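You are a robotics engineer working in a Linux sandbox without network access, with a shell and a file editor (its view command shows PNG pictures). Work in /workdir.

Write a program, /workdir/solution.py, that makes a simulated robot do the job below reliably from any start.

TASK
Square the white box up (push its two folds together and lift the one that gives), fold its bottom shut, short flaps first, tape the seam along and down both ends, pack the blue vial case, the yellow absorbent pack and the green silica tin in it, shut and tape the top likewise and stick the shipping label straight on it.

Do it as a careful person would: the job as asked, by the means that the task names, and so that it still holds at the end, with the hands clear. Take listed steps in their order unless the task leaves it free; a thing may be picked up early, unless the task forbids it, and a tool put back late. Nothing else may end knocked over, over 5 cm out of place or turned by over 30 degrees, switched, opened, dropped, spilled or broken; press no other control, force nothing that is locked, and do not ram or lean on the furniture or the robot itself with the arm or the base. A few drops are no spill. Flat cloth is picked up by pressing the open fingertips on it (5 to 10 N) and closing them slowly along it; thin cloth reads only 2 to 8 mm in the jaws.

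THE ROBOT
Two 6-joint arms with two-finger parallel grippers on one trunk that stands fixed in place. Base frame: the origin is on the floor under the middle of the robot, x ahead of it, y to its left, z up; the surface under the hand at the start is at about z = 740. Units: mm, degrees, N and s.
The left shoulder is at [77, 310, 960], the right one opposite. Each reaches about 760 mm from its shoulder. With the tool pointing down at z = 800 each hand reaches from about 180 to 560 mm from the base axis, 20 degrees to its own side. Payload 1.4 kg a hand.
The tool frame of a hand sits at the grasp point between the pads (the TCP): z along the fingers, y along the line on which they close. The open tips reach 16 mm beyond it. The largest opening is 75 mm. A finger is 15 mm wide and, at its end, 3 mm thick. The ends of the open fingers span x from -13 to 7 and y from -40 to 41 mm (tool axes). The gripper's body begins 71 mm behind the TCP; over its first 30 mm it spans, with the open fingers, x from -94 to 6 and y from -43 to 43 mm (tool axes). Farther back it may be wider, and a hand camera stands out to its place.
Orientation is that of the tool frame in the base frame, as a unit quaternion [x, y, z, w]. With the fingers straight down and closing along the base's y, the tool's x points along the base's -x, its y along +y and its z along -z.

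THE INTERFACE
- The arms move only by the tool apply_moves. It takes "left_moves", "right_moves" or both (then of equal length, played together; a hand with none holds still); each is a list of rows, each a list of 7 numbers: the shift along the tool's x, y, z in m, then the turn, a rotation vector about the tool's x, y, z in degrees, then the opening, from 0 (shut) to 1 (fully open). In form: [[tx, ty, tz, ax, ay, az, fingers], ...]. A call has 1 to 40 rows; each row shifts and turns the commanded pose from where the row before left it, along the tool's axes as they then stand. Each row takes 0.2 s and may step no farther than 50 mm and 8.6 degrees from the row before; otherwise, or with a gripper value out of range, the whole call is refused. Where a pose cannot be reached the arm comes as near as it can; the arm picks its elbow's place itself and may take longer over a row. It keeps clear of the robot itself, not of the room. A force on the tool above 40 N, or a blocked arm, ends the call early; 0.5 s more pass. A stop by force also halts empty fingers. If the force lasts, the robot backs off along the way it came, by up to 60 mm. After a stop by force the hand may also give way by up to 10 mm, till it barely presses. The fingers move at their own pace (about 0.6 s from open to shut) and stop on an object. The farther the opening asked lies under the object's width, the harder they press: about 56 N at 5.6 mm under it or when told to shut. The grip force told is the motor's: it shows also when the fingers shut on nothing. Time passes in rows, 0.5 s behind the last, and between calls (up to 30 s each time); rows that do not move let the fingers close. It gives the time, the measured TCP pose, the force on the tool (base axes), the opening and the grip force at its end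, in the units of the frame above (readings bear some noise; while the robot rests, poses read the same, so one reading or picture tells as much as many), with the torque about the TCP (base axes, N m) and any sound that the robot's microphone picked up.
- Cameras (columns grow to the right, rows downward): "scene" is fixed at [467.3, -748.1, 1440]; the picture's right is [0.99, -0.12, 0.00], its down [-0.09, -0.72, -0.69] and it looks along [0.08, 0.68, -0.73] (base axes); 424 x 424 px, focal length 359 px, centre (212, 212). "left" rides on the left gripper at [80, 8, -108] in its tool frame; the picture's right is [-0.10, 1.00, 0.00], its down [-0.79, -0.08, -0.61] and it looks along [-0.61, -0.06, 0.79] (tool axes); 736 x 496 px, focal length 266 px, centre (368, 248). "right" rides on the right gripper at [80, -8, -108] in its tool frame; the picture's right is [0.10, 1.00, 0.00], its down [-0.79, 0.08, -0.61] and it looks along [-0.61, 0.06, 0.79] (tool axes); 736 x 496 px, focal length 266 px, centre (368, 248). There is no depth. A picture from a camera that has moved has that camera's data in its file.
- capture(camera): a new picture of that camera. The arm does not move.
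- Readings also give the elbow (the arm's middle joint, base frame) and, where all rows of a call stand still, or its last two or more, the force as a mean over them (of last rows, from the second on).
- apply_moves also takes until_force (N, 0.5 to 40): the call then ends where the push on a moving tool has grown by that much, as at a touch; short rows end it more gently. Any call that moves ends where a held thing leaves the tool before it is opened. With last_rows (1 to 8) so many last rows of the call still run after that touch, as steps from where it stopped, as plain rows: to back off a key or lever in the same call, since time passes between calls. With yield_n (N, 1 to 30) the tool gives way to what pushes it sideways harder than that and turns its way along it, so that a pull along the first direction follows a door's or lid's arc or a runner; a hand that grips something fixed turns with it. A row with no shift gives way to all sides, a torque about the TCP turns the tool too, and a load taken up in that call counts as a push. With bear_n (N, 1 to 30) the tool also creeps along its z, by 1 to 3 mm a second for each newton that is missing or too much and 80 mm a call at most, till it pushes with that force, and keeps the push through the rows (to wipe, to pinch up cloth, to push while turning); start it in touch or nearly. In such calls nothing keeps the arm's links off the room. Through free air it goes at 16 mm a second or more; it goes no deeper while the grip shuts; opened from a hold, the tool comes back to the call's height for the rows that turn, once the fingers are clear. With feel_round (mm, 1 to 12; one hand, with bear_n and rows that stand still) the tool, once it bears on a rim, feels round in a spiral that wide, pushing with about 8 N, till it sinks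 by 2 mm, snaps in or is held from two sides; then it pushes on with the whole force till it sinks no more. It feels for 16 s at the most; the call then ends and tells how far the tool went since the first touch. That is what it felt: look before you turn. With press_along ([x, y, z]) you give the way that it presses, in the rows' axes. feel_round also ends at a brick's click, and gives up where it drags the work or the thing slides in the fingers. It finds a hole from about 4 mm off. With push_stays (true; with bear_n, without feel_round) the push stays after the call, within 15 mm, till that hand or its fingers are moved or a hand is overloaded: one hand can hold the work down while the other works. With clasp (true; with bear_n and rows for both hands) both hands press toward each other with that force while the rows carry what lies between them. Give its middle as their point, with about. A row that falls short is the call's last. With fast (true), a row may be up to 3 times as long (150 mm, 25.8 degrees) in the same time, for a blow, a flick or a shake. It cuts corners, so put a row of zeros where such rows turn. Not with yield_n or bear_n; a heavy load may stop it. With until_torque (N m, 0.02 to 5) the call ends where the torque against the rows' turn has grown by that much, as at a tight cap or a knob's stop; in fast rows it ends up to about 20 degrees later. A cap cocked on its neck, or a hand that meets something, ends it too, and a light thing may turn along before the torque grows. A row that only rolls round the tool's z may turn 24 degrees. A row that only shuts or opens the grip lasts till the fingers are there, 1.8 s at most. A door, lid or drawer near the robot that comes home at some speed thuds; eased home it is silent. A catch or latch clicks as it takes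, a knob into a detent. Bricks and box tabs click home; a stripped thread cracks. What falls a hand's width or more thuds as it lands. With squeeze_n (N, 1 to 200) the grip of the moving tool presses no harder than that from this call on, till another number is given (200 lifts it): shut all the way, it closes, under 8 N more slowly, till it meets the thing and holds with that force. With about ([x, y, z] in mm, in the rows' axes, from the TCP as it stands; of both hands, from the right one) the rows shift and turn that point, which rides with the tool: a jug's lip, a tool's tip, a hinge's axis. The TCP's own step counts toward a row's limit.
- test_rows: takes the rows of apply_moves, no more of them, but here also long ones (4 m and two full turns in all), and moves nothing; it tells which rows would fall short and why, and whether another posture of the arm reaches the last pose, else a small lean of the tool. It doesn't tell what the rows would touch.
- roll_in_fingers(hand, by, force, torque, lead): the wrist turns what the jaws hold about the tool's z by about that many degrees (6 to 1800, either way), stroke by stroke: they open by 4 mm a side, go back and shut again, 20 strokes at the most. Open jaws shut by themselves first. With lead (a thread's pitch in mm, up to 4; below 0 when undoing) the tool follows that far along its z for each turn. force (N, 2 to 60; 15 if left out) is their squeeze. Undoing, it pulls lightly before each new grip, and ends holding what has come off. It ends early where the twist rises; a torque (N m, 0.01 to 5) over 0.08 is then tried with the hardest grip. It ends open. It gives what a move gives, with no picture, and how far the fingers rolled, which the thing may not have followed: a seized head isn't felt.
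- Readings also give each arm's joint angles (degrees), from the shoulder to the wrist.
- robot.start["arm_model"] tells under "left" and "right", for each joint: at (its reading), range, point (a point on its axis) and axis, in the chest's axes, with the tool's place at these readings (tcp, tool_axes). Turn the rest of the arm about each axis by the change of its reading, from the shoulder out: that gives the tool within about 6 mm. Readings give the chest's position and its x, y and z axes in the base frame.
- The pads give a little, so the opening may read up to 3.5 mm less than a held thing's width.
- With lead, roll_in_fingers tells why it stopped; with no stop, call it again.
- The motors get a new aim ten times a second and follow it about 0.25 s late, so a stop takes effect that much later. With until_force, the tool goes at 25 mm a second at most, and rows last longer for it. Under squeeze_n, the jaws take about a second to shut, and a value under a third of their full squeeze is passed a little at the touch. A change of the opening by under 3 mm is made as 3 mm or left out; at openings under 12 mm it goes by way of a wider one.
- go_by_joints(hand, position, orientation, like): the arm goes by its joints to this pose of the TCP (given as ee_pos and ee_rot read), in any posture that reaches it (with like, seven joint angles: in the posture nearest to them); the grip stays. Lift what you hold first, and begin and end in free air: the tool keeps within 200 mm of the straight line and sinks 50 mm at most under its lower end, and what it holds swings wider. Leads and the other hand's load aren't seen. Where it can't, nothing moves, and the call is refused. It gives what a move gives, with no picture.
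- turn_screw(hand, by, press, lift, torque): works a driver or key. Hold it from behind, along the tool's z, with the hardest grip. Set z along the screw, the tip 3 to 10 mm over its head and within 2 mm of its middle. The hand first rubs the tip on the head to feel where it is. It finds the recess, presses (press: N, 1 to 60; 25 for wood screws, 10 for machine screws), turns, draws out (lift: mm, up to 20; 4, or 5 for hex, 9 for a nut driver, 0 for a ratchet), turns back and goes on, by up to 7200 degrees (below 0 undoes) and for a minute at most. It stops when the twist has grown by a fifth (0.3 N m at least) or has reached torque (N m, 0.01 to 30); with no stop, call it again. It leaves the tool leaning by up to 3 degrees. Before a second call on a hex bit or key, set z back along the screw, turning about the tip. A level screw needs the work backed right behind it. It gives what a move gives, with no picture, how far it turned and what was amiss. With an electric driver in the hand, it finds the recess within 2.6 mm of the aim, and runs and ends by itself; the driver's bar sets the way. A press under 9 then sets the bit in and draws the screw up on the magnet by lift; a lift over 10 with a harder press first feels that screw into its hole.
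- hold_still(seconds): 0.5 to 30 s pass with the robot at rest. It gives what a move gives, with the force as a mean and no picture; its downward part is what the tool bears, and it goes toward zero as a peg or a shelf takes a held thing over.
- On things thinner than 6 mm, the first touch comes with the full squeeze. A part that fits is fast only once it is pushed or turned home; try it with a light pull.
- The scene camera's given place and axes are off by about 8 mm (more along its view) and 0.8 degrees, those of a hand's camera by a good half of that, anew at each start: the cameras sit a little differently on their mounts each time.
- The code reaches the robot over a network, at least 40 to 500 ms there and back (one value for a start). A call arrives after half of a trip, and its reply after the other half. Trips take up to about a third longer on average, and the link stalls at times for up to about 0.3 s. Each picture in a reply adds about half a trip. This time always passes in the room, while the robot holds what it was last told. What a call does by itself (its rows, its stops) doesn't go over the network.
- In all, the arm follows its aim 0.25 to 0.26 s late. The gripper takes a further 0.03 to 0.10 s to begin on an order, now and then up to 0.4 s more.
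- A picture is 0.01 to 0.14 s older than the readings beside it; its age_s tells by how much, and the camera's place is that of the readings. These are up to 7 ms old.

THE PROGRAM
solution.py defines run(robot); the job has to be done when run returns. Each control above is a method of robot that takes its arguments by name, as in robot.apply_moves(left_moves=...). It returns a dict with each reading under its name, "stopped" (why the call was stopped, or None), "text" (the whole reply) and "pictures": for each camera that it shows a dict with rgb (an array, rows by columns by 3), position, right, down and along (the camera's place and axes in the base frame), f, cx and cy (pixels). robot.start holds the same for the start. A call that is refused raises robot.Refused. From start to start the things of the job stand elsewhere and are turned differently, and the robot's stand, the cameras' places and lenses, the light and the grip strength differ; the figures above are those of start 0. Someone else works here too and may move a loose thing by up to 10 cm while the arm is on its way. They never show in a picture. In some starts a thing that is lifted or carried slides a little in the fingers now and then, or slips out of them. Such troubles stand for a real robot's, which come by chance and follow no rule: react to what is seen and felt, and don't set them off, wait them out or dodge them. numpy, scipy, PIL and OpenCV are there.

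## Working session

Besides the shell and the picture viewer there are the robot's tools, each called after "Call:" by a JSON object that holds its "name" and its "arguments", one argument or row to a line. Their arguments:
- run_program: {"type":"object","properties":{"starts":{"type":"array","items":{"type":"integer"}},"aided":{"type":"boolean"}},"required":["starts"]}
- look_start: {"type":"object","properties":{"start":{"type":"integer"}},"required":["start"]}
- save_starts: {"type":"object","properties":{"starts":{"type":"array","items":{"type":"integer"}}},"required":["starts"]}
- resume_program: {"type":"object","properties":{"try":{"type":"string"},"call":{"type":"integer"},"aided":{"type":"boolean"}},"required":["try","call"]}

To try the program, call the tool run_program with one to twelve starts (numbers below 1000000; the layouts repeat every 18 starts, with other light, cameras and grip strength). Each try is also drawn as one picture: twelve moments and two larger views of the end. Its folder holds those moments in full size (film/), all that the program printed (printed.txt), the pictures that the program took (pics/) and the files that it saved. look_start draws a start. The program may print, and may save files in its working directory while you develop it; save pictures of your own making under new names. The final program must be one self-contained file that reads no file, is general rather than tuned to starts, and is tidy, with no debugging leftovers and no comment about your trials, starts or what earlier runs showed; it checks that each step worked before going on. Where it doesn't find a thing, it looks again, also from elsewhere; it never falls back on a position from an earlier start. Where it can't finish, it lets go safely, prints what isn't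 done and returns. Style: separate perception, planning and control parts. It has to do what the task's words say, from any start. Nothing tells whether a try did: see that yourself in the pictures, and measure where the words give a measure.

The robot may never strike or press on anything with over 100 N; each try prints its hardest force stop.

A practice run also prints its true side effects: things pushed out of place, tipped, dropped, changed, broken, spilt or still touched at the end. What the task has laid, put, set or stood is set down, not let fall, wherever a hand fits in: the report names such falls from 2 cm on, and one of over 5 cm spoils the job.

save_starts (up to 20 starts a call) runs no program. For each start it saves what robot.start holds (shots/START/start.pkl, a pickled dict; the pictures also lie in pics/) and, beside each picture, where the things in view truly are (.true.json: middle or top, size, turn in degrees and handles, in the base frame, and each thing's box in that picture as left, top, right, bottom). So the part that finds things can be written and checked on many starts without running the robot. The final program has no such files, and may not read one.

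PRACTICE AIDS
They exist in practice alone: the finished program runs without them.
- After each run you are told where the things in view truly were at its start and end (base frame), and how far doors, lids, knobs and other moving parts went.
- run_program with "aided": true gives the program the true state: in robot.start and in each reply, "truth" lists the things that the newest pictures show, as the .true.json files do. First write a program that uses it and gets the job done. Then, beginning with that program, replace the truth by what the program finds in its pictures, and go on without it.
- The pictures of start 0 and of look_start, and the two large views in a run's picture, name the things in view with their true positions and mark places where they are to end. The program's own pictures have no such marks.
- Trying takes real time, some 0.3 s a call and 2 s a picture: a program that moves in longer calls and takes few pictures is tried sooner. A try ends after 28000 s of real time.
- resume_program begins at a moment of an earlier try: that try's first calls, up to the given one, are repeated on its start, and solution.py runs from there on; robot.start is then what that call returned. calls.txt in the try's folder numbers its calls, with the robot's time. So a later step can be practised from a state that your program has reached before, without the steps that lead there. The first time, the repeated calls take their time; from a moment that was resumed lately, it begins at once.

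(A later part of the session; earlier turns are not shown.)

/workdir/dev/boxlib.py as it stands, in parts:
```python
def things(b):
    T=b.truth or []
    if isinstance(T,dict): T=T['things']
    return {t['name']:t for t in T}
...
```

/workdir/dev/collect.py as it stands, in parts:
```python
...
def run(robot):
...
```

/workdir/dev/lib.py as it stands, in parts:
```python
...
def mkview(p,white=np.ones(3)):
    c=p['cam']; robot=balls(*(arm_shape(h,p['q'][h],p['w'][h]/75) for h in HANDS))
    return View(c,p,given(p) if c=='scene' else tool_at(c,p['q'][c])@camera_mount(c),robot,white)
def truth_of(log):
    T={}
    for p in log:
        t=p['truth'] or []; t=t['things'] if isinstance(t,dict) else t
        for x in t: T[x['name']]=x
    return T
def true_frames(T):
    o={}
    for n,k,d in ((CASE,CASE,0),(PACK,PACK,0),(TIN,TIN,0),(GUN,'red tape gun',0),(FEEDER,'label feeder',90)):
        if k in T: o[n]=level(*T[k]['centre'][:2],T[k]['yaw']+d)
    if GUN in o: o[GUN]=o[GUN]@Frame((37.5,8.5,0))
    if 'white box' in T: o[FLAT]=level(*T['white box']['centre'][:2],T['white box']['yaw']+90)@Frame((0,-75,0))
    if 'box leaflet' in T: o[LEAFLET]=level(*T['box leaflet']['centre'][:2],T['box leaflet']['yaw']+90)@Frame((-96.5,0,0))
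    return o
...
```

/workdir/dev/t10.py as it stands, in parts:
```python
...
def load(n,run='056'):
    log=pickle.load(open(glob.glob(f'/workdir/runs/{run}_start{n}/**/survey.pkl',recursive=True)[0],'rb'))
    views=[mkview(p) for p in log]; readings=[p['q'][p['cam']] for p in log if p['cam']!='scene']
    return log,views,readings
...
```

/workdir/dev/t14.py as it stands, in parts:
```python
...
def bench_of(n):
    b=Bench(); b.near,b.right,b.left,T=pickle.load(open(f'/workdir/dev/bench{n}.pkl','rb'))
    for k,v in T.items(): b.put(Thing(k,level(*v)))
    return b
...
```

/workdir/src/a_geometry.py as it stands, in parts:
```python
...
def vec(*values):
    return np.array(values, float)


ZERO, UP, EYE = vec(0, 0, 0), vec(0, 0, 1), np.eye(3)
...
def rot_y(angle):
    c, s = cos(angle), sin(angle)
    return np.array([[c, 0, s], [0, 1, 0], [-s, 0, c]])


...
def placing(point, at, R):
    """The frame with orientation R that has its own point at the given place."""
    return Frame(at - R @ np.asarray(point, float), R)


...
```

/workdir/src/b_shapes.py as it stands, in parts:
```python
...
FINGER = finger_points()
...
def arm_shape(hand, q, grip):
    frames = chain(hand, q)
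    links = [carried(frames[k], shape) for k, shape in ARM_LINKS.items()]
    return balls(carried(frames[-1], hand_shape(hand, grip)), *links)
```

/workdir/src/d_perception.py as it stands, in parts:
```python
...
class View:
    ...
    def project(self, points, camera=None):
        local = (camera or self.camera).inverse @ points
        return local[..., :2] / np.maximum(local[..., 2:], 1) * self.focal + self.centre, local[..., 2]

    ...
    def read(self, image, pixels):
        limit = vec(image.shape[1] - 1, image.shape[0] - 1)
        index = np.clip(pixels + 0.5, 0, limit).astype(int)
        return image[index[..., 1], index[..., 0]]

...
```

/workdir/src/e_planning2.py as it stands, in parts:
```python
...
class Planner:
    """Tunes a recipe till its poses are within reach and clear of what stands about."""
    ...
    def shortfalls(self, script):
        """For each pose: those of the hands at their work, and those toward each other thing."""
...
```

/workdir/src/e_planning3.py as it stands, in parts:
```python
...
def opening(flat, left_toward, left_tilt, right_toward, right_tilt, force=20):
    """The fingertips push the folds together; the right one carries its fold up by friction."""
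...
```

```bash
cd /workdir; cat dev/t14.py dev/lib.py dev/collect.py dev/fake.py dev/layouts.py; ls dev runs | head -200
```

```text
exec(open('/workdir/dev/lib.py').read())
def bench_of(n):
    b=Bench(); b.near,b.right,b.left,T=pickle.load(open(f'/workdir/dev/bench{n}.pkl','rb'))
    for k,v in T.items(): b.put(Thing(k,level(*v)))
    return b
COL='marg1 tab1 body1 fing1 marg2 tab2 body2 fing2 arms held edge'.split()
def why(pl,script,lim=3):
    own,oth=pl.shortfalls(script); names=[n for n,r in script.items() for _ in r]; o=[]
    for j in range(own.shape[1]):
        i=own[:,j].argmax()
        if own[i,j]>lim: o.append(f'{COL[j]}@{names[i]}{i}={own[i,j]:.0f}')
    for j in range(oth.shape[1]):
        i=oth[:,j].argmax()
        if oth[i,j]>lim and pl.names[j] not in ITEM_SIZE: o.append(f'{pl.names[j][-6:]}/{i%4}@{names[i//4]}{i//4}={oth[i,j]:.0f}')
    return ' '.join(o)
def pl3(p): return f'({p.p[0]:.0f},{p.p[1]:.0f},{p.yaw:.0f})'
def prep(b,name,rec,*also,depth=0):
    tag=getattr(rec.write,'func',rec.write).__name__
    for _ in range(6):
        th=b.things[name]; pl=Planner(b,th,*also); t=time.process_time()
        try: plan=pl.plan(rec); bad=''
        except Trouble: plan=pl._tune(rec,rec.station,ITEM_SIZE); bad='FAIL '
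        s=rec(th.at(plan.place or th.place),**plan.values)
        print('  '*depth+bad+tag,pl3(th.place),'->'+pl3(plan.place) if plan.place else '',f'w={plan.worst:.1f} t={time.process_time()-t:.0f}',[k[-4:] for k in plan.in_the_way] or '',why(pl,s),{k:round(float(v),1) for k,v in plan.values.items()} if V else '',flush=True)
        if plan.in_the_way:
            for k in plan.in_the_way:
                it=b.things[k]; hand='left' if it.place.p[1]>0 else 'right'
                try: spot=Planner(b,it).free_spot(hand,s.sweep)
                except Trouble as e: print('FAIL',e); b.things.pop(k); continue
                b.put(prep(b,k,setting_aside.given(hand=hand,spot=spot),depth=depth+1).result); print('  '*depth+'   now',pl3(b.things[k].place))
        if plan.place:
            prep(b,name,(dragging if name==FLAT else shifting).given(goal=plan.place),depth=depth+1); b.put(th.at(plan.place))
        return s
V='-v' in sys.argv
def whole(b):
    prep(b,FLAT,opening); b.put(opened(b.things.pop(FLAT))); prep(b,BOX,overfolding); b.put(replace(b.things[BOX],lean=12))
    home=b.things[GUN].place
    for top in (0,1):
        b.put(prep(b,BOX,standing_up).result)
        if top:
            for k,hand,across,base in ((CASE,'left',-32,0),(PACK,'left',32,0),(TIN,'right',28,30)):
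                if k in b.things: prep(b,BOX,packing.given(item=b.things[k],hand=hand,across=across,base=base),k); b.things.pop(k)
        prep(b,BOX,folding_short); b.put(replace(b.things[BOX],flaps=(88,88,0,0)))
        prep(b,BOX,taping.given(grasp=WORKING_GRASP),GUN)
        prep(b,BOX,folding_long.here()); b.put(replace(b.things[BOX],flaps=SHUT))
        if not top:
            b.put(prep(b,GUN,parking_gun).result); print('   gun',pl3(b.things[GUN].place))
            b.put(replace(b.things[BOX],flaps=UPRIGHT,tip=180,bottom_shut=True))
            b.put(prep(b,BOX,laying_down).result)
    prep(b,GUN,returning_gun.given(home=home))
if __name__=='__main__':
    for n in sys.argv[1:]:
        if n[0]!='-': print('START',n); whole(bench_of(n))
import pickle,glob,time,sys
for f in sorted(glob.glob('/workdir/src/[a-y]_*.py')): exec(compile(open(f).read(),f,'exec'))
np.set_printoptions(precision=1,suppress=True,linewidth=200)
def given(p): return Frame(p['position'],np.column_stack([p['right'],p['down'],p['along']]))
def mkview(p,white=np.ones(3)):
    c=p['cam']; robot=balls(*(arm_shape(h,p['q'][h],p['w'][h]/75) for h in HANDS))
    return View(c,p,given(p) if c=='scene' else tool_at(c,p['q'][c])@camera_mount(c),robot,white)
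def truth_of(log):
    T={}
    for p in log:
        t=p['truth'] or []; t=t['things'] if isinstance(t,dict) else t
        for x in t: T[x['name']]=x
    return T
def true_frames(T):
    o={}
    for n,k,d in ((CASE,CASE,0),(PACK,PACK,0),(TIN,TIN,0),(GUN,'red tape gun',0),(FEEDER,'label feeder',90)):
        if k in T: o[n]=level(*T[k]['centre'][:2],T[k]['yaw']+d)
    if GUN in o: o[GUN]=o[GUN]@Frame((37.5,8.5,0))
    if 'white box' in T: o[FLAT]=level(*T['white box']['centre'][:2],T['white box']['yaw']+90)@Frame((0,-75,0))
    if 'box leaflet' in T: o[LEAFLET]=level(*T['box leaflet']['centre'][:2],T['box leaflet']['yaw']+90)@Frame((-96.5,0,0))
    return o
def overlay(view,model,blocks=(),scale=1):
    im=cv2.resize(view.rgb[:,:,::-1],None,fx=scale,fy=scale,interpolation=cv2.INTER_CUBIC); m=cv2.resize(view.free,im.shape[1::-1])==0; im[m]=(im[m]*0.7+[60,0,0]).astype(np.uint8)
    s=view.shows(model.edges,[*model.blocks,*blocks]); u=(view.project(model.edges[s])[0]+.5)*scale-.5
    for x in u: cv2.circle(im,tuple((x*16).astype(int).tolist()),20,(255,0,255),-1,cv2.LINE_AA,4)
    return im
def montage(ims,cols,w=None,name='a'):
    if w: ims=[cv2.resize(i,(w,int(i.shape[0]*w/i.shape[1])),interpolation=cv2.INTER_AREA) for i in ims]
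    H=max(i.shape[0] for i in ims); W=max(i.shape[1] for i in ims); ims=[cv2.copyMakeBorder(i,0,H-i.shape[0],0,W-i.shape[1],0) for i in ims]; ims+=[ims[0]*0]*(-len(ims)%cols)
    cv2.imwrite(f'/workdir/v/{name}.png',np.vstack([np.hstack(ims[i:i+cols]) for i in range(0,len(ims),cols)]))
def diff(a,b,period=360): return np.r_[(a.p-b.p)[:2],wrap(a.yaw-b.yaw,period)]

import pickle
np.set_printoptions(precision=1,suppress=True,linewidth=200)
SURVEY=[(-29,-42,145,18,24,-59),(-53,-42,149,23,-53,20),(-25,15,95,50,0,-25),(14,10,95,58,0,0),(16,10,104,29,63,99),(-55,-15,111,70,-19,95),(30,30,103,62,60,-81),(-10,-25,125,45,10,0)]
def run(robot):
    a=Arms(robot); log=[]
    W=TRUNK+[block((900,0,790),(1280,2000,100)),block((900,0,900),(520,2000,400))]
    def snap(cam):
        o=robot.capture(camera=cam); p=dict(o['pictures'][cam]); p.update(cam=cam,q={h:a.readings(h) for h in HANDS},w={h:a.width(h) for h in HANDS},truth=o.get('truth')); log.append(p)
    for h in HANDS:
        a.anchor(h)
    for k,q in enumerate(SURVEY):
        a.travel(W,**{h:Aim(tool_at(h,mirrored(h,q)),1.0) for h in HANDS})
        for h in HANDS: snap(h)
        if k in (1,7): snap('scene')
    pickle.dump(log,open('survey.pkl','wb'))
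    print([k for k in robot.capture(camera='scene') if k[:4] not in('righ')])
# a perfect follower, to catch unreachable poses and code errors
import pickle,numpy as np
def make(G,start):
    Frame,tool_at,joints_at,HANDS,SIDE,rot=(G[k] for k in 'Frame tool_at joints_at HANDS SIDE rot'.split())
    class Fake:
        class Refused(Exception): pass
        def __init__(s):
            s.t=0; s.calls=0; s.P={}; s.w={h:75 for h in HANDS}
            for h in HANDS:
                j=start[h+'_joint angles']; k=-SIDE[h]; s.P[h]=tool_at(h,np.array([k*j[0],j[1],j[3],j[4],k*(j[5]-90),k*j[6]]))
            s.start=s.rd()
        def rd(s):
            o={'clock':round(s.t,1),'stopped':None,'pictures':start.get('pictures')}; s.calls+=1
            for h,t in s.P.items():
                q=joints_at(h,t); k=-SIDE[h]
                o.update({h+'_grip_width':s.w[h],h+'_gripper_force':0,h+'_force':[0,0,0],h+'_joint angles':[k*q[0],q[1],0,q[2],q[3],k*q[4]+90,k*q[5]]})
            return o
        def apply_moves(s,**k):
            for h in HANDS:
                for r in k.get(h+'_moves',[]):
                    if np.linalg.norm(r[:3])>0.05 or np.linalg.norm(r[3:6])>8.6: print('ROW TOO LONG',h,np.round(r,3))
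                    s.P[h]=s.P[h]@Frame(np.array(r[:3])*1000,rot(np.array(r[3:6]))); s.w[h]=r[6]*75
            s.t+=0.5+0.2*max(len(k.get(h+'_moves',[])) for h in HANDS); return s.rd()
        def go_by_joints(s,**k): return s.rd()
        def hold_still(s,seconds): return s.rd()
        def capture(s,camera): return {'pictures':{camera:start['pictures'][camera]}}
    return Fake()
import json,glob,pickle,numpy as np,cv2
from kin import *
def truth(n):
    T={}
    for f in sorted(glob.glob(f'/workdir/shots/{n}/pics/*.true.json')):
        J=json.load(open(f)); J=J['things'] if isinstance(J,dict) else J
        for t in J: T.setdefault(t['name'],t)
    return T
if __name__=='__main__':
    ims=[]; sc=0.3
    for n in range(18):
        T=truth(n); im=np.full((230,400,3),255,np.uint8)
        px=lambda p:(int(200-p[1]*sc),int(230-(p[0]-200)*sc))
        for x in (300,400,500,600,700): cv2.line(im,px((x,-700)),px((x,700)),(225,225,225),1)
        for y in range(-600,601,200): cv2.line(im,px((200,y)),px((1000,y)),(225,225,225) if y else (150,150,150),1)
        def rect(c,size,yaw,col):
            P=[V(*c[:2])+(Rz(yaw)@V(a*size[0]/2,b*size[1]/2,0))[:2] for a,b in((1,1),(1,-1),(-1,-1),(-1,1))]; cv2.polylines(im,[np.array([px(p) for p in P])],True,col,1,cv2.LINE_AA)
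        o=f'{n:2d}'
        for k,col in (('blue vial case',(255,0,0)),('yellow absorbent pack',(0,170,220)),('green silica tin',(0,160,0)),('label feeder',(0,0,0)),('shipping label',(200,0,200)),('red tape gun',(0,0,255)),('box leaflet',(120,120,120)),('white box',(90,90,90))):
            t=T.get(k)
            if not t: o+=f' {k.split()[-1]} -'; continue
            o+=f" {k.split()[-1]} {t['centre'][0]:.0f},{t['centre'][1]:.0f},{t['yaw']:.0f}"
            if k=='white box': rect(V(*t['centre'])+Rz(t['yaw'])@V(75,0,0),(374,252),t['yaw'],col)
            elif k=='box leaflet': rect(t['centre'],(420,200),t['yaw'],col)
            else: rect(t['centre'],t['size'],t['yaw'],col)
        print(o); cv2.putText(im,str(n),(4,16),0,0.6,(0,0,0),1); cv2.rectangle(im,(0,0),(399,229),(0,0,0),1); ims.append(im)
    ims+=[im*0]*2
    cv2.imwrite('../v/a.png',np.vstack([np.hstack(ims[i:i+4]) for i in range(0,20,4)]))
dev:
bench1.pkl
bench13.pkl
bench14.pkl
bench4.pkl
bench8.pkl
boxlib.py
cal_test.py
calba.py
calba2.py
calba3.py
calfit.py
calfree.pkl
calmatch.pkl
calposes.pkl
cam.py
camerr.py
collect.py
crop.py
dry.py
e1.py
e10.py
e11.py
e2.py
e3.py
e4.py
e5.py
e6.py
e7.py
e8.py
e9.py
fake.py
fitkin.py
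geo.py
gunlib.py
gunortho.py
kin.py
last
layouts.py
lib.py
lib0.py
m.py
mk
ortho.py
pick_poses.py
rel.py
search1.py
search2.py
search3.py
stiff.py
t.py
t1.py
t10.py
t11.py
t12.py
t13.py
t14.py
t2.py
t3.py
t4.py
t5.py
t6.py
t7.py
t8.py
t9.py
top.py
truecams.pkl
two.py
view.py

runs:
002_start4
003_start4
004_start4
005_start4
006_start4
007_start4
008_start4
009_start4
010_start4
011_start4
012_start4
013_start4
014_start4
015_start4
016_start4
017_start4
018_start4
019_start4
020_start4
021_start4
022_start4
023_start4
024_start4
025_start4
026_start4
027_start4
028_start4
029_start4
030_start4
031_start4
032_start4
033_start4
034_start4
035_start4
036_start4
037_start4
038_start4
039_start4
040_start4
041_start4
042_start4
043_start4
044_start4
045_start4
046_start4
047_start4
048_start4
049_start4
050_start4
051_start4
052_start4
053_start4
054_start4
055_start1
055_start13
055_start14
055_start8
056_start1
056_start13
056_start14
056_start4
056_start8
```

View /workdir/start0/pics/000_scene.png

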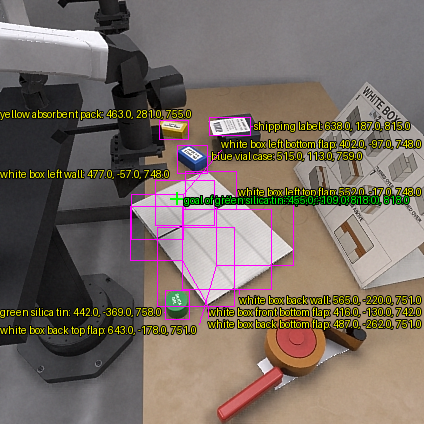

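```bash
cd /workdir/dev; export OMP_NUM_THREADS=1; python layouts.py
```

```text
 0 case 515,113,126 pack 463,281,157 tin 442,-369,-77 feeder - label 638,187,-85 gun - leaflet - box 494,-88,-62
 1 case 455,375,42 pack 450,214,-142 tin 444,-349,-124 feeder - label 738,274,-89 gun - leaflet - box 521,4,-98
 2 case 423,171,1 pack 462,286,118 tin 464,-350,-80 feeder - label 583,311,-76 gun - leaflet - box 479,-13,-67
 3 case 466,339,81 pack 543,507,-157 tin 482,-202,-80 feeder 685,333,-121 label 663,347,-121 gun - leaflet - box 479,126,-80
 4 case 490,277,91 pack 490,149,-100 tin 400,-365,-90 feeder 641,240,-90 label 615,240,-90 gun - leaflet - box 495,-25,-90
 5 case 534,458,82 pack 338,268,180 tin 335,-242,-113 feeder 614,275,-60 label 591,262,-60 gun - leaflet - box -
 6 case 594,175,-166 pack 339,218,116 tin 350,-315,-90 feeder 591,290,-90 label 565,290,-90 gun 479,-396,10 leaflet - box -
 7 case 489,252,105 pack 377,250,-12 tin 418,-256,-96 feeder 636,268,-80 label 611,263,-80 gun - leaflet - box 489,38,-109
 8 case 363,235,-110 pack 465,427,-24 tin 313,-289,-86 feeder 510,263,-72 label 485,254,-72 gun - leaflet - box -
 9 case 522,163,-77 pack 420,164,-8 tin 500,-321,-121 feeder - label 586,293,-76 gun - leaflet - box 469,-30,-100
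10 case 511,359,153 pack 439,251,165 tin 420,-279,-77 feeder - label 726,295,-93 gun - leaflet - box -
11 case 495,439,-166 pack 380,366,-58 tin 520,-168,-86 feeder 652,427,-80 label 627,423,-80 gun - leaflet - box 522,157,-80
12 case 428,196,84 pack 333,262,-173 tin 350,-415,-90 feeder - label 565,190,-90 gun - leaflet - box 445,-75,-90
13 case 506,449,71 pack 381,355,88 tin 397,-228,-85 feeder - label 638,315,-94 gun 578,-275,27 leaflet - box 446,158,-92
14 case 514,340,24 pack 352,200,-90 tin 313,-320,-84 feeder 472,172,-99 label 446,176,-99 gun - leaflet - box 455,-44,-83
15 case 632,219,148 pack 339,291,-93 tin 350,-215,-90 feeder - label 565,390,-90 gun - leaflet - box 445,125,-90
16 case 437,341,-73 pack 385,146,150 tin 390,-367,-58 feeder - label 706,212,-106 gun - leaflet - box -
17 case 435,223,-177 pack 318,228,-69 tin 348,-351,-92 feeder - label 570,182,-77 gun - leaflet - box -
```

```bash
cd /workdir; export OMP_NUM_THREADS=1; cat > dev/t15.py <<'E'
import sys; sys.argv=['x']; exec(open('/workdir/dev/t14.py').read().split("if __name__")[0])
import cProfile,pstats
b=bench_of(4); pl=Planner(b,b.things[FLAT])
def f():
    for _ in range(20): pl.shortfalls(opening(b.things[FLAT]))
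cProfile.run('f()','/tmp/p'); pstats.Stats('/tmp/p').sort_stats('cumtime').print_stats(22)
print(len(opening(b.things[FLAT]).poses),len(arm_shape('left',vec(0,0,90,0,0,0),1).radii),len(FINGER),len(pl.blocks))
E
python dev/t15.py | cut -c1-130 | tail -32; cat dev/boxlib.py | head -150
```

```text
         1171265 function calls (1170765 primitive calls) in 3.492 seconds

   Ordered by: cumulative time
   List reduced from 202 to 22 due to restriction <22>

   ncalls  tottime  percall  cumtime  percall filename:lineno(function)
        1    0.000    0.000    3.535    3.535 {built-in method builtins.exec}
        1    0.000    0.000    3.535    3.535 <string>:1(<module>)
        1    0.007    0.007    3.535    3.535 /workdir/dev/t15.py:4(f)
       20    0.052    0.003    3.164    0.158 /workdir/src/e_planning2.py:137(shortfalls)
     5380    0.519    0.000    1.645    0.000 /workdir/src/b_shapes.py:26(gaps)
     1940    0.005    0.000    1.262    0.001 /workdir/src/e_planning2.py:129(_nearness)
    30440    1.006    0.000    1.006    0.000 {method 'reduce' of 'numpy.ufunc' objects}
     5380    0.004    0.000    0.688    0.000 {method 'max' of 'numpy.ndarray' objects}
     1440    0.011    0.000    0.593    0.000 /workdir/src/b_shapes.py:68(arm_shape)
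      500    0.016    0.000    0.520    0.001 /workdir/src/e_planning2.py:132(_crowding)
      720    0.247    0.000    0.500    0.001 /workdir/src/b_shapes.py:35(gap_between)
    80/20    0.001    0.000    0.364    0.018 /workdir/src/e_planning2.py:48(__call__)
       20    0.001    0.000    0.363    0.018 /workdir/src/e_planning3.py:73(opening)
     1440    0.018    0.000    0.363    0.000 /workdir/src/b_shapes.py:59(hand_shape)
       20    0.003    0.000    0.337    0.017 /workdir/src/e_planning3.py:94(overfolding)
       20    0.003    0.000    0.265    0.013 /workdir/src/e_planning3.py:126(standing_up)
      720    0.232    0.000    0.232    0.000 {built-in method scipy.spatial._distance_pybind.cdist_euclidean}
     2380    0.020    0.000    0.231    0.000 /workdir/src/a_geometry.py:78(axes)
     1440    0.065    0.000    0.190    0.000 /workdir/src/a_geometry.py:166(joints_at)


36 302 86 20
def things(b):
    T=b.truth or []
    if isinstance(T,dict): T=T['things']
    return {t['name']:t for t in T}
def boxpose(T):
    """centre, e along the length to the right wall, d from front to back, z from bottom to top"""
    W={n:T['white box %s wall'%n] for n in ('right','back','left') if 'white box %s wall'%n in T}; F=V(*T['white box']['centre'])
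    z=-unit(next(iter(W.values()))['axis'])
    if 'back' in W: Pb=V(*W['back']['pivot']); e=unit(Pb-V(*W['back']['centre'])); c=(F+V(*W['back']['centre']))/2
    elif 'right' in W: Pr=V(*W['right']['pivot']); e=unit(Pr-F); c=F+V(*W['right']['centre'])-Pr
    else: Pl=V(*W['left']['pivot']); h=Pl-V(*W['left']['centre']); c=F+h; e=unit(F+2*h-Pl)
    return c,e,unit(c-F),z
def clasp2(hand,c,yaw,psi,beta,half):
    s=SIDE[hand]; n=V(0,-s,0); fin=Ry(psi)@V(0,0,1); z=n*np.cos(np.radians(beta))-fin*np.sin(np.radians(beta))
    R=Rz(yaw)@frame(z,-fin)
    return c-Rz(yaw)@n*half-R@V(6,0,16),R
def tips_in_box(b):
    T=things(b)
    try: c,e,d,z=boxpose(T)
    except KeyError: return 'no box'
    M=np.column_stack([e,np.cross(z,e),z]); o=f'box c={c} e={e*100} z={z*100} '
    for h in SIDE:
        p,R=b.pose(h); w=b.last[h+'_grip_width']/2+1.5
        o+=f" {h[0]}: {(p+R@V(6,w,16)-c)@M} {(p+R@V(6,-w,16)-c)@M} F={b.felt(h)}"
    return o.replace('  ',' ').replace('[ ','[')
def on_walls(b):
    try: c,e,d,z=boxpose(things(b))
    except (KeyError,StopIteration): return 'no box'
    M=np.column_stack([e,d,z]); o=f"c={c} z={z*100} e={e*100}"
    for h in SIDE:
        P,R=b.pose(h); w=b.last[h+'_grip_width']/2+1.5; o+=f" {h[0]}={(P+R@V(6,w,16)-c)@M}{(P+R@V(6,-w,16)-c)@M} F={b.felt(h)@e:.0f}"
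    return o.replace('  ',' ').replace('[ ','[')
def pinch_pose(hand,c,Rb,off,depth=50,side=0):
    """Rb: box frame with x along the tube away from the hands, y left, z up when lying; off = tool pitch against the tube"""
    return c+Rb@V(-122+depth-16,SIDE[hand]*111,side),Rb@Ry(off-90)@DOWN
def set_box(b):
    T=things(b); c,e,d,z=boxpose(T); M=np.column_stack([e,np.cross(z,e),z])
    ang=lambda n:T.get('white box '+n+' flap',{}).get('now',0)
    b.world.update(carton(c,M,90,(ang('right bottom'),ang('back bottom')),(ang('right top'),ang('back top'))))
    return c,e,d,z
def no_box(b):
    for k in list(b.world):
        if k[:4] in ('fron','back','left','righ'): del b.world[k]
def seam(b):
    """middle of the upper face and its frame: x along the seam toward the left, y toward the robot, z up"""
    c,e,d,z=boxpose(things(b)); s=unit(e*V(1,1,0)); s*=np.sign(s[1]); S=np.column_stack([s,np.cross(V(0,0,1),s),V(0,0,1)])
    return c+V(0,0,51),S
def seq(L): return {h:[l[h] for l in L] for h in L[0]}
def sind(a): return np.sin(np.radians(a))
def cosd(a): return np.cos(np.radians(a))
def taper(b,o,S):
    G=gripof(15,1,-48); b.gun=G; sa=np.degrees(np.arctan2(S[1,0],S[0,0]))
    def g(al,dz,lean,F=Z3,side=0):
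        p,R=at(G,o+S@V(al,side,dz),gunR(sa,lean),ROLLER); return p,R,0,wrench(S@np.asarray(F,float),o+S@V(al,side,dz)-p)
    def where():
        p,R=b.pose('right'); Rg=R@G[1].T; r=(p-Rg@G[0]+Rg@ROLLER-o)@S; u=Rg[:,0]@S
        t=things(b).get('red tape gun'); c=(V(*t['centre'])-o)@S if t else None
        return f"roller {r} lean {np.degrees(np.arctan2(-u[0],-u[2])):.0f} origin {(p-Rg@G[0]-o)@S} true {c}".replace('  ',' ').replace('[ ','[')
    return g,where
```

```bash
cd /workdir; grep -l "def " dev/e*.py | xargs wc -l; cat dev/mk; cat dev/last; ls runs/054_start4 runs/056_start4; head -5 runs/056_start4/calls.txt; grep -n "stop\|135" dev/e[1-6].py | cut -c1-220 | head -30
```

```text
   20 dev/e1.py
   33 dev/e10.py
   17 dev/e11.py
   18 dev/e2.py
   15 dev/e3.py
   23 dev/e4.py
   36 dev/e5.py
   29 dev/e6.py
   37 dev/e7.py
   12 dev/e8.py
    9 dev/e9.py
  249 total
#!/bin/sh
cd /workdir/dev; cat kin.py cam.py geo.py view.py gunlib.py lib0.py "$@" > ../solution.py; python3 -m py_compile ../solution.py
#!/bin/sh
ls -d /workdir/runs/* | sort -t/ -k4 -n | tail -1
runs/054_start4:
calls.txt
film
film.png
pics
printed.txt
solution.py

runs/056_start4:
calls.txt
film
film.png
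pics
printed.txt
solution.py
survey.pkl
1 0.8 s go_by_joints
2 1.7 s go_by_joints
3 4.6 s apply_moves
4 4.8 s capture
5 5.0 s capture
dev/e4.py:22:    b.move(**seq([at_(a,55,4,30) for a in range(135,50,-5)])); b.look()
dev/e6.py:13:    b.move(**seq([at_(a,32-(a-130)*0.8,130,35) for a in range(135,161,5)])); b.look()
dev/e6.py:17:    b.move(**seq([at_(130,35,a,32-(a-130)*0.8) for a in range(135,161,5)]+[at_(130,35,a,7) for a in range(162,171,4)])); b.look()
```

```bash
cd /workdir; cat dev/e2.py dev/e3.py dev/e4.py | cut -c1-260; for r in 026 027 028 029 030 031 032; do echo "== $r"; sed -n '/^def run/,$p' runs/${r}_start4/solution.py | wc -l; done
```

```text
def run(robot):
    b=Bot(robot); b.restore('022_start4/state'); b.verbose=False
    RL=tilt(-90,27,0); RR=tilt(15,25,0); x=503; y=-46
    def cr(a,y): return V(x,y-110-150*np.cos(np.radians(a)),743.5+150*np.sin(np.radians(a)))
    def hand(a,dy=0,out=0):
        n=V(0,-np.sin(np.radians(a)),-np.cos(np.radians(a))); t=V(0,-np.cos(np.radians(a)),np.sin(np.radians(a)))
        return cr(a,y+dy)+n*(out-7)*[1,1,0.3]-t*(12+max(0,a-85)*0.12)-RR[:,2]*15,RR,0
    b.move(left=(b.cmd['left'][0]+V(0,0,12),RL,0),step=3)
    RL2=tilt(-65,52,-20); L=lambda dy:(V(x,y+dy+110-6,772)-RL2[:,2]*15,RL2,0)
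    b.move(left=L(0),right=hand(90,0),step=6); b.look()
    b.move(left=L(-70),right=hand(90,-70),step=6); b.look()
    b.move(right=[hand(a,-70) for a in range(90,109,3)],step=8); b.look()
    b.move(left=[(L(-70)[0]+V(-40,90,60),RL2,0),(V(330,200,900),RL2,0)],step=20); b.look()
    for lo,hi in ((108,126),(126,150)):
        b.move(right=[hand(a,-70) for a in range(lo,hi+1,3)],step=8); b.look()
    b.move(right=[hand(a,-70,6) for a in range(150,105,-5)],step=8); b.look()
    b.move(right=[hand(a,-70,25) for a in range(105,65,-5)],step=8); b.look()
    b.save()
def run(robot):
    b=Bot(robot); b.restore('017_start4/state'); up=V(0,0,1); b.verbose=False
    G=gripof(15,1,-48)
    b.move(left=[(V(430,65,800),None,0),(V(350,330,900),None,0)])
    sa=150; s=Rz(sa)@V(1,0,0); c=V(520,-5,762)
    g=lambda d,dz=0,lean=30,F=0:(*at(G,c+s*d+up*dz,gunR(sa,lean),ROLLER),0,wrench(-F*up,at(G,Z3,gunR(sa,lean),ROLLER)[0]*-1))
    def rep(tag):
        p,R=b.pose('right'); Rg=R@G[1].T; r=p+Rg@(ROLLER-G[0])-c
        print(tag,'roller s,side,z',V(r@s,r@np.cross(up,s),r[2]),'axis dip',round(np.degrees(np.arcsin(Rg[2,2])),1),b.last['right_force'],b.last['right_ft_torque']); b.look()
    for lean,F in ((30,10),(0,10),(-25,10)):
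        b.move(right=g(0,25,lean),step=10)
        b.move(right=g(0,0,lean),step=5)
        b.move(right=g(0,0,lean,F)); robot.hold_still(seconds=1); rep(f'press {lean} {F}')
        b.move(right=g(70,0,lean,F),step=5); rep('pulled')
        b.move(right=g(70,15,lean,0),step=5)
def run(robot):
    b=Bot(robot); b.restore('040_start4/state'); b.verbose=False
    b.look(); c,e,d,z=set_box(b); top=c+V(0,0,47)
    for k in ('leftb','rightb'): del b.world[k]
    def R(h,t=35,f=15): return frame((np.tan(np.radians(f)),-SIDE[h]*np.tan(np.radians(t)),-1),(0,SIDE[h],0))
    def at_(a,r=55,off=2,t=35):
        o={}
        for h in SIDE:
            s=SIDE[h]; u=V(0,-s*np.sin(np.radians(a)),np.cos(np.radians(a))); n=V(0,s*np.cos(np.radians(a)),np.sin(np.radians(a)))
            o[h]=(top+V(14,s*112,0)+u*r+n*off-R(h,t)@V(-3,0,16),R(h,t),0)
        return o
    def seq(L): return {h:[l[h] for l in L] for h in SIDE}
    b.move(**{h:(b.cmd[h][0]-b.cmd[h][1][:,2]*62,Ry(-15)@b.cmd[h][1],0.5) for h in SIDE},step=10)
    b.move(**at_(0,110,35),step=15)
    b.move(**at_(0,55,25),step=15); b.look()
    b.move(**seq([at_(a,55,6) for a in range(0,46,5)])); b.look()
    b.move(**seq([at_(a,55,4) for a in range(50,91,5)])); b.look()
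    b.move(**seq([at_(a,55,4) for a in range(85,40,-5)])); b.look()
    b.save('half')
    b.move(**seq([at_(a,55,4,30) for a in range(50,121,5)])); b.look()
    b.move(**seq([at_(a,55,2,25) for a in range(125,146,5)])); b.look()
    b.move(**seq([at_(a,55,4,30) for a in range(135,50,-5)])); b.look()
    b.save()
== 026
18
== 027
7
== 028
18
== 029
18
== 030
16
== 031
17
== 032
18
```

```bash
cd /workdir; python - <<'E'
import json,glob
seen={}
for f in sorted(glob.glob('shots/4/pics/*.true.json')):
    J=json.load(open(f)); 
    if isinstance(J,dict): print(J.keys()); J=J['things']
    for t in J: seen[t['name']]=t
for k,t in seen.items():
    if 'label' in k or 'goal' in k or 'tape' in k: print({a:b for a,b in t.items() if a!='box'})
print(list(seen))
E
ls v | head -50
```

```text
dict_keys(['time_s', 'things'])
dict_keys(['time_s', 'things'])
dict_keys(['time_s', 'things'])
{'name': 'shipping label', 'centre': [615.0, 240.0, 815.0], 'size': [76.0, 114.0, 0.0], 'yaw': -90.0, 'tilt': 0, 'foot_top_z': [814.0, 816.0]}
{'name': 'label feeder', 'centre': [641.0, 240.0, 777.0], 'size': [120.0, 118.0, 75.0], 'yaw': -90.0, 'tilt': 0, 'foot_top_z': [740.0, 815.0]}
['white box', 'blue vial case', 'white box inside', 'yellow absorbent pack', 'green silica tin', 'shipping label', 'white box back bottom flap', 'white box right bottom flap', 'white box front bottom flap', 'white box left bottom flap', 'white box back wall', 'white box left wall', 'white box right wall', 'label feeder', 'white box left top flap', 'white box back top flap']
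a.png
a1.png
a13.png
a14.png
a4.png
a8.png
b.png
scenes0.png
scenes1.png
```

```bash
cd /workdir; export OMP_NUM_THREADS=1; cat > dev/t16.py <<'E'
exec(open('/workdir/dev/lib.py').read())
log=pickle.load(open('runs/056_start4/survey.pkl','rb')); T=truth_of(log); F=true_frames(T)
best=None
for p in log:
    if p['cam']=='scene': continue
    v=mkview(p); L=F[LEAFLET]@placing((-148.5,0,0),ZERO,rot_y(-63))
    c=L@vec((148,210,0),(148,-210,0),(-148,-210,0),(-148,210,0)); u,d=v.project(c)
    if d.min()>50 and u.min()>-20 and u[:,0].max()<756 and u[:,1].max()<516:
        a=cv2.contourArea(u.astype(np.float32))
        if best is None or a>best[0]: best=(a,v,u)
a,v,u=best; print(a)
H=cv2.getPerspectiveTransform(u.astype(np.float32),np.float32([[0,0],[840,0],[840,594],[0,594]]))
cv2.imwrite('v/a.png',cv2.warpPerspective(v.rgb[:,:,::-1],H,(840,594),flags=cv2.INTER_CUBIC))
E
python dev/t16.py
```

```text
Traceback (most recent call last):
  File "/workdir/dev/t16.py", line 6, in <module>
    v=mkview(p); L=F[LEAFLET]@placing((-148.5,0,0),ZERO,rot_y(-63))
                   ~^^^^^^^^^
KeyError: 'leaflet'
```

View /workdir/v/a.png

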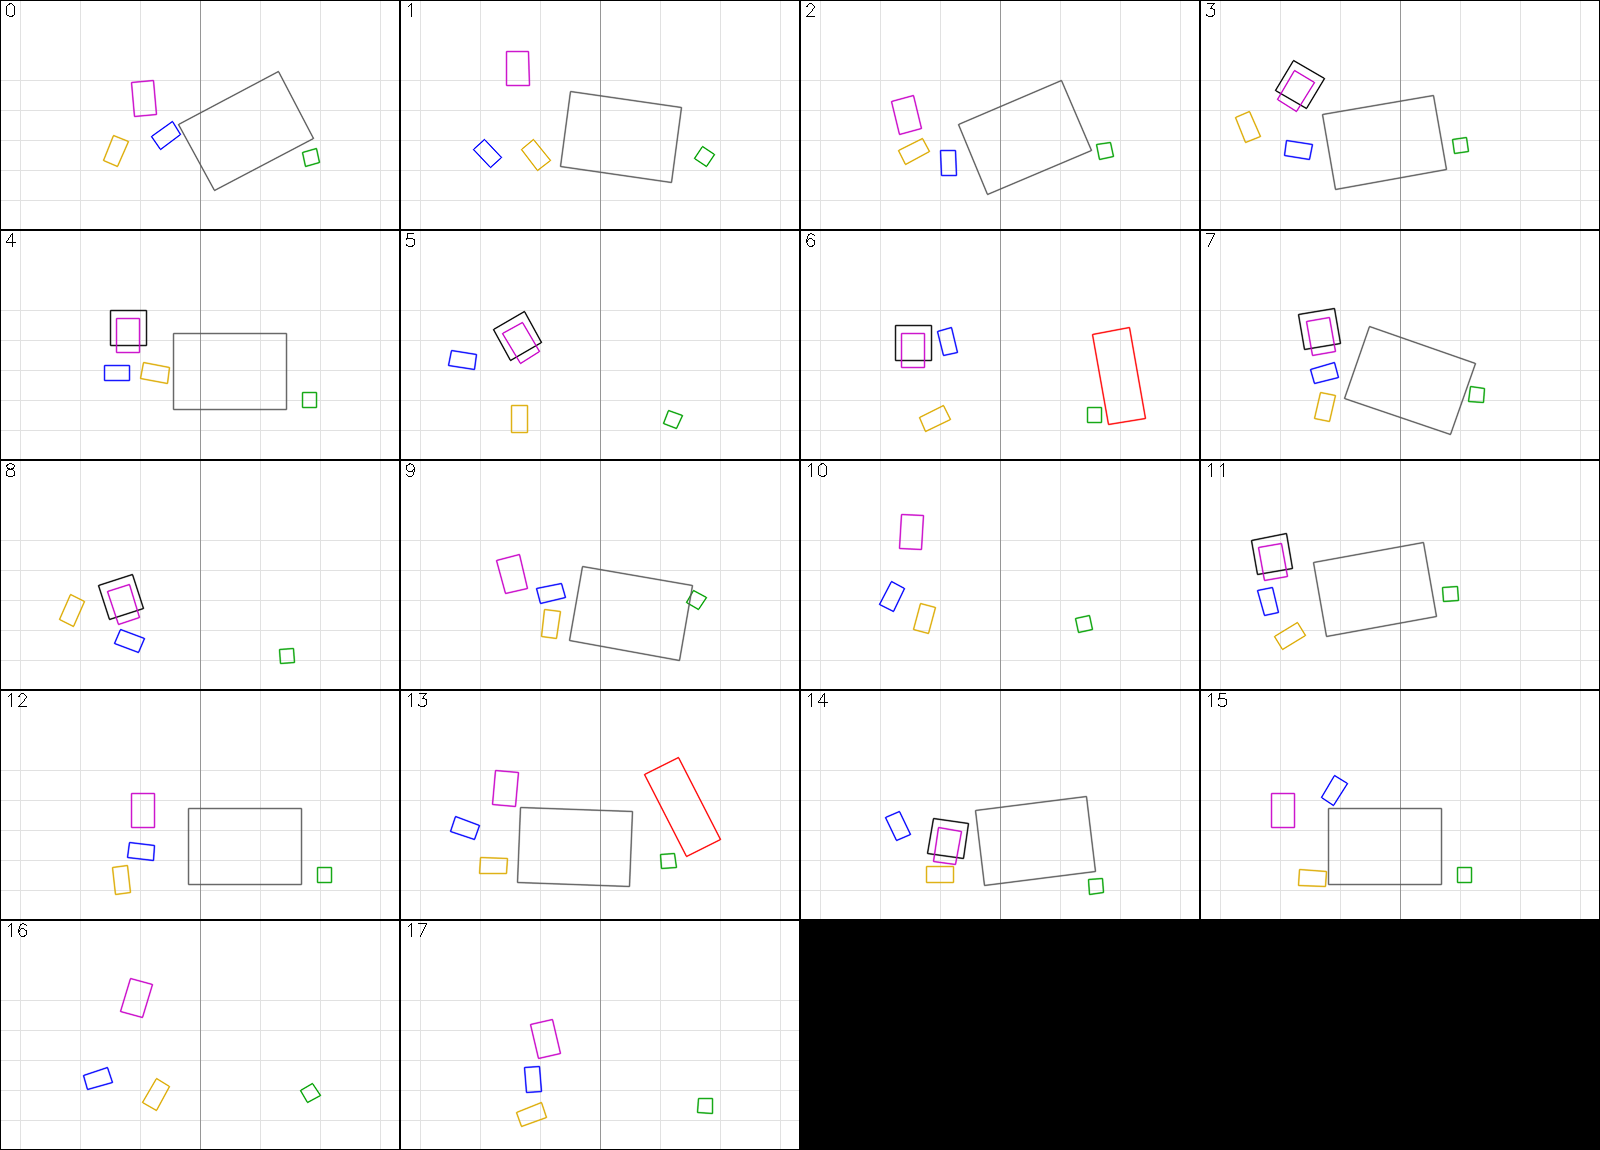

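```bash
cd /workdir; export OMP_NUM_THREADS=1; sed -i "s|F=true_frames(T)|F={LEAFLET:level(*pickle.load(open('dev/bench4.pkl','rb'))[3][LEAFLET])}|" dev/t16.py; python dev/t16.py
```

```text
36126.08315220103
```

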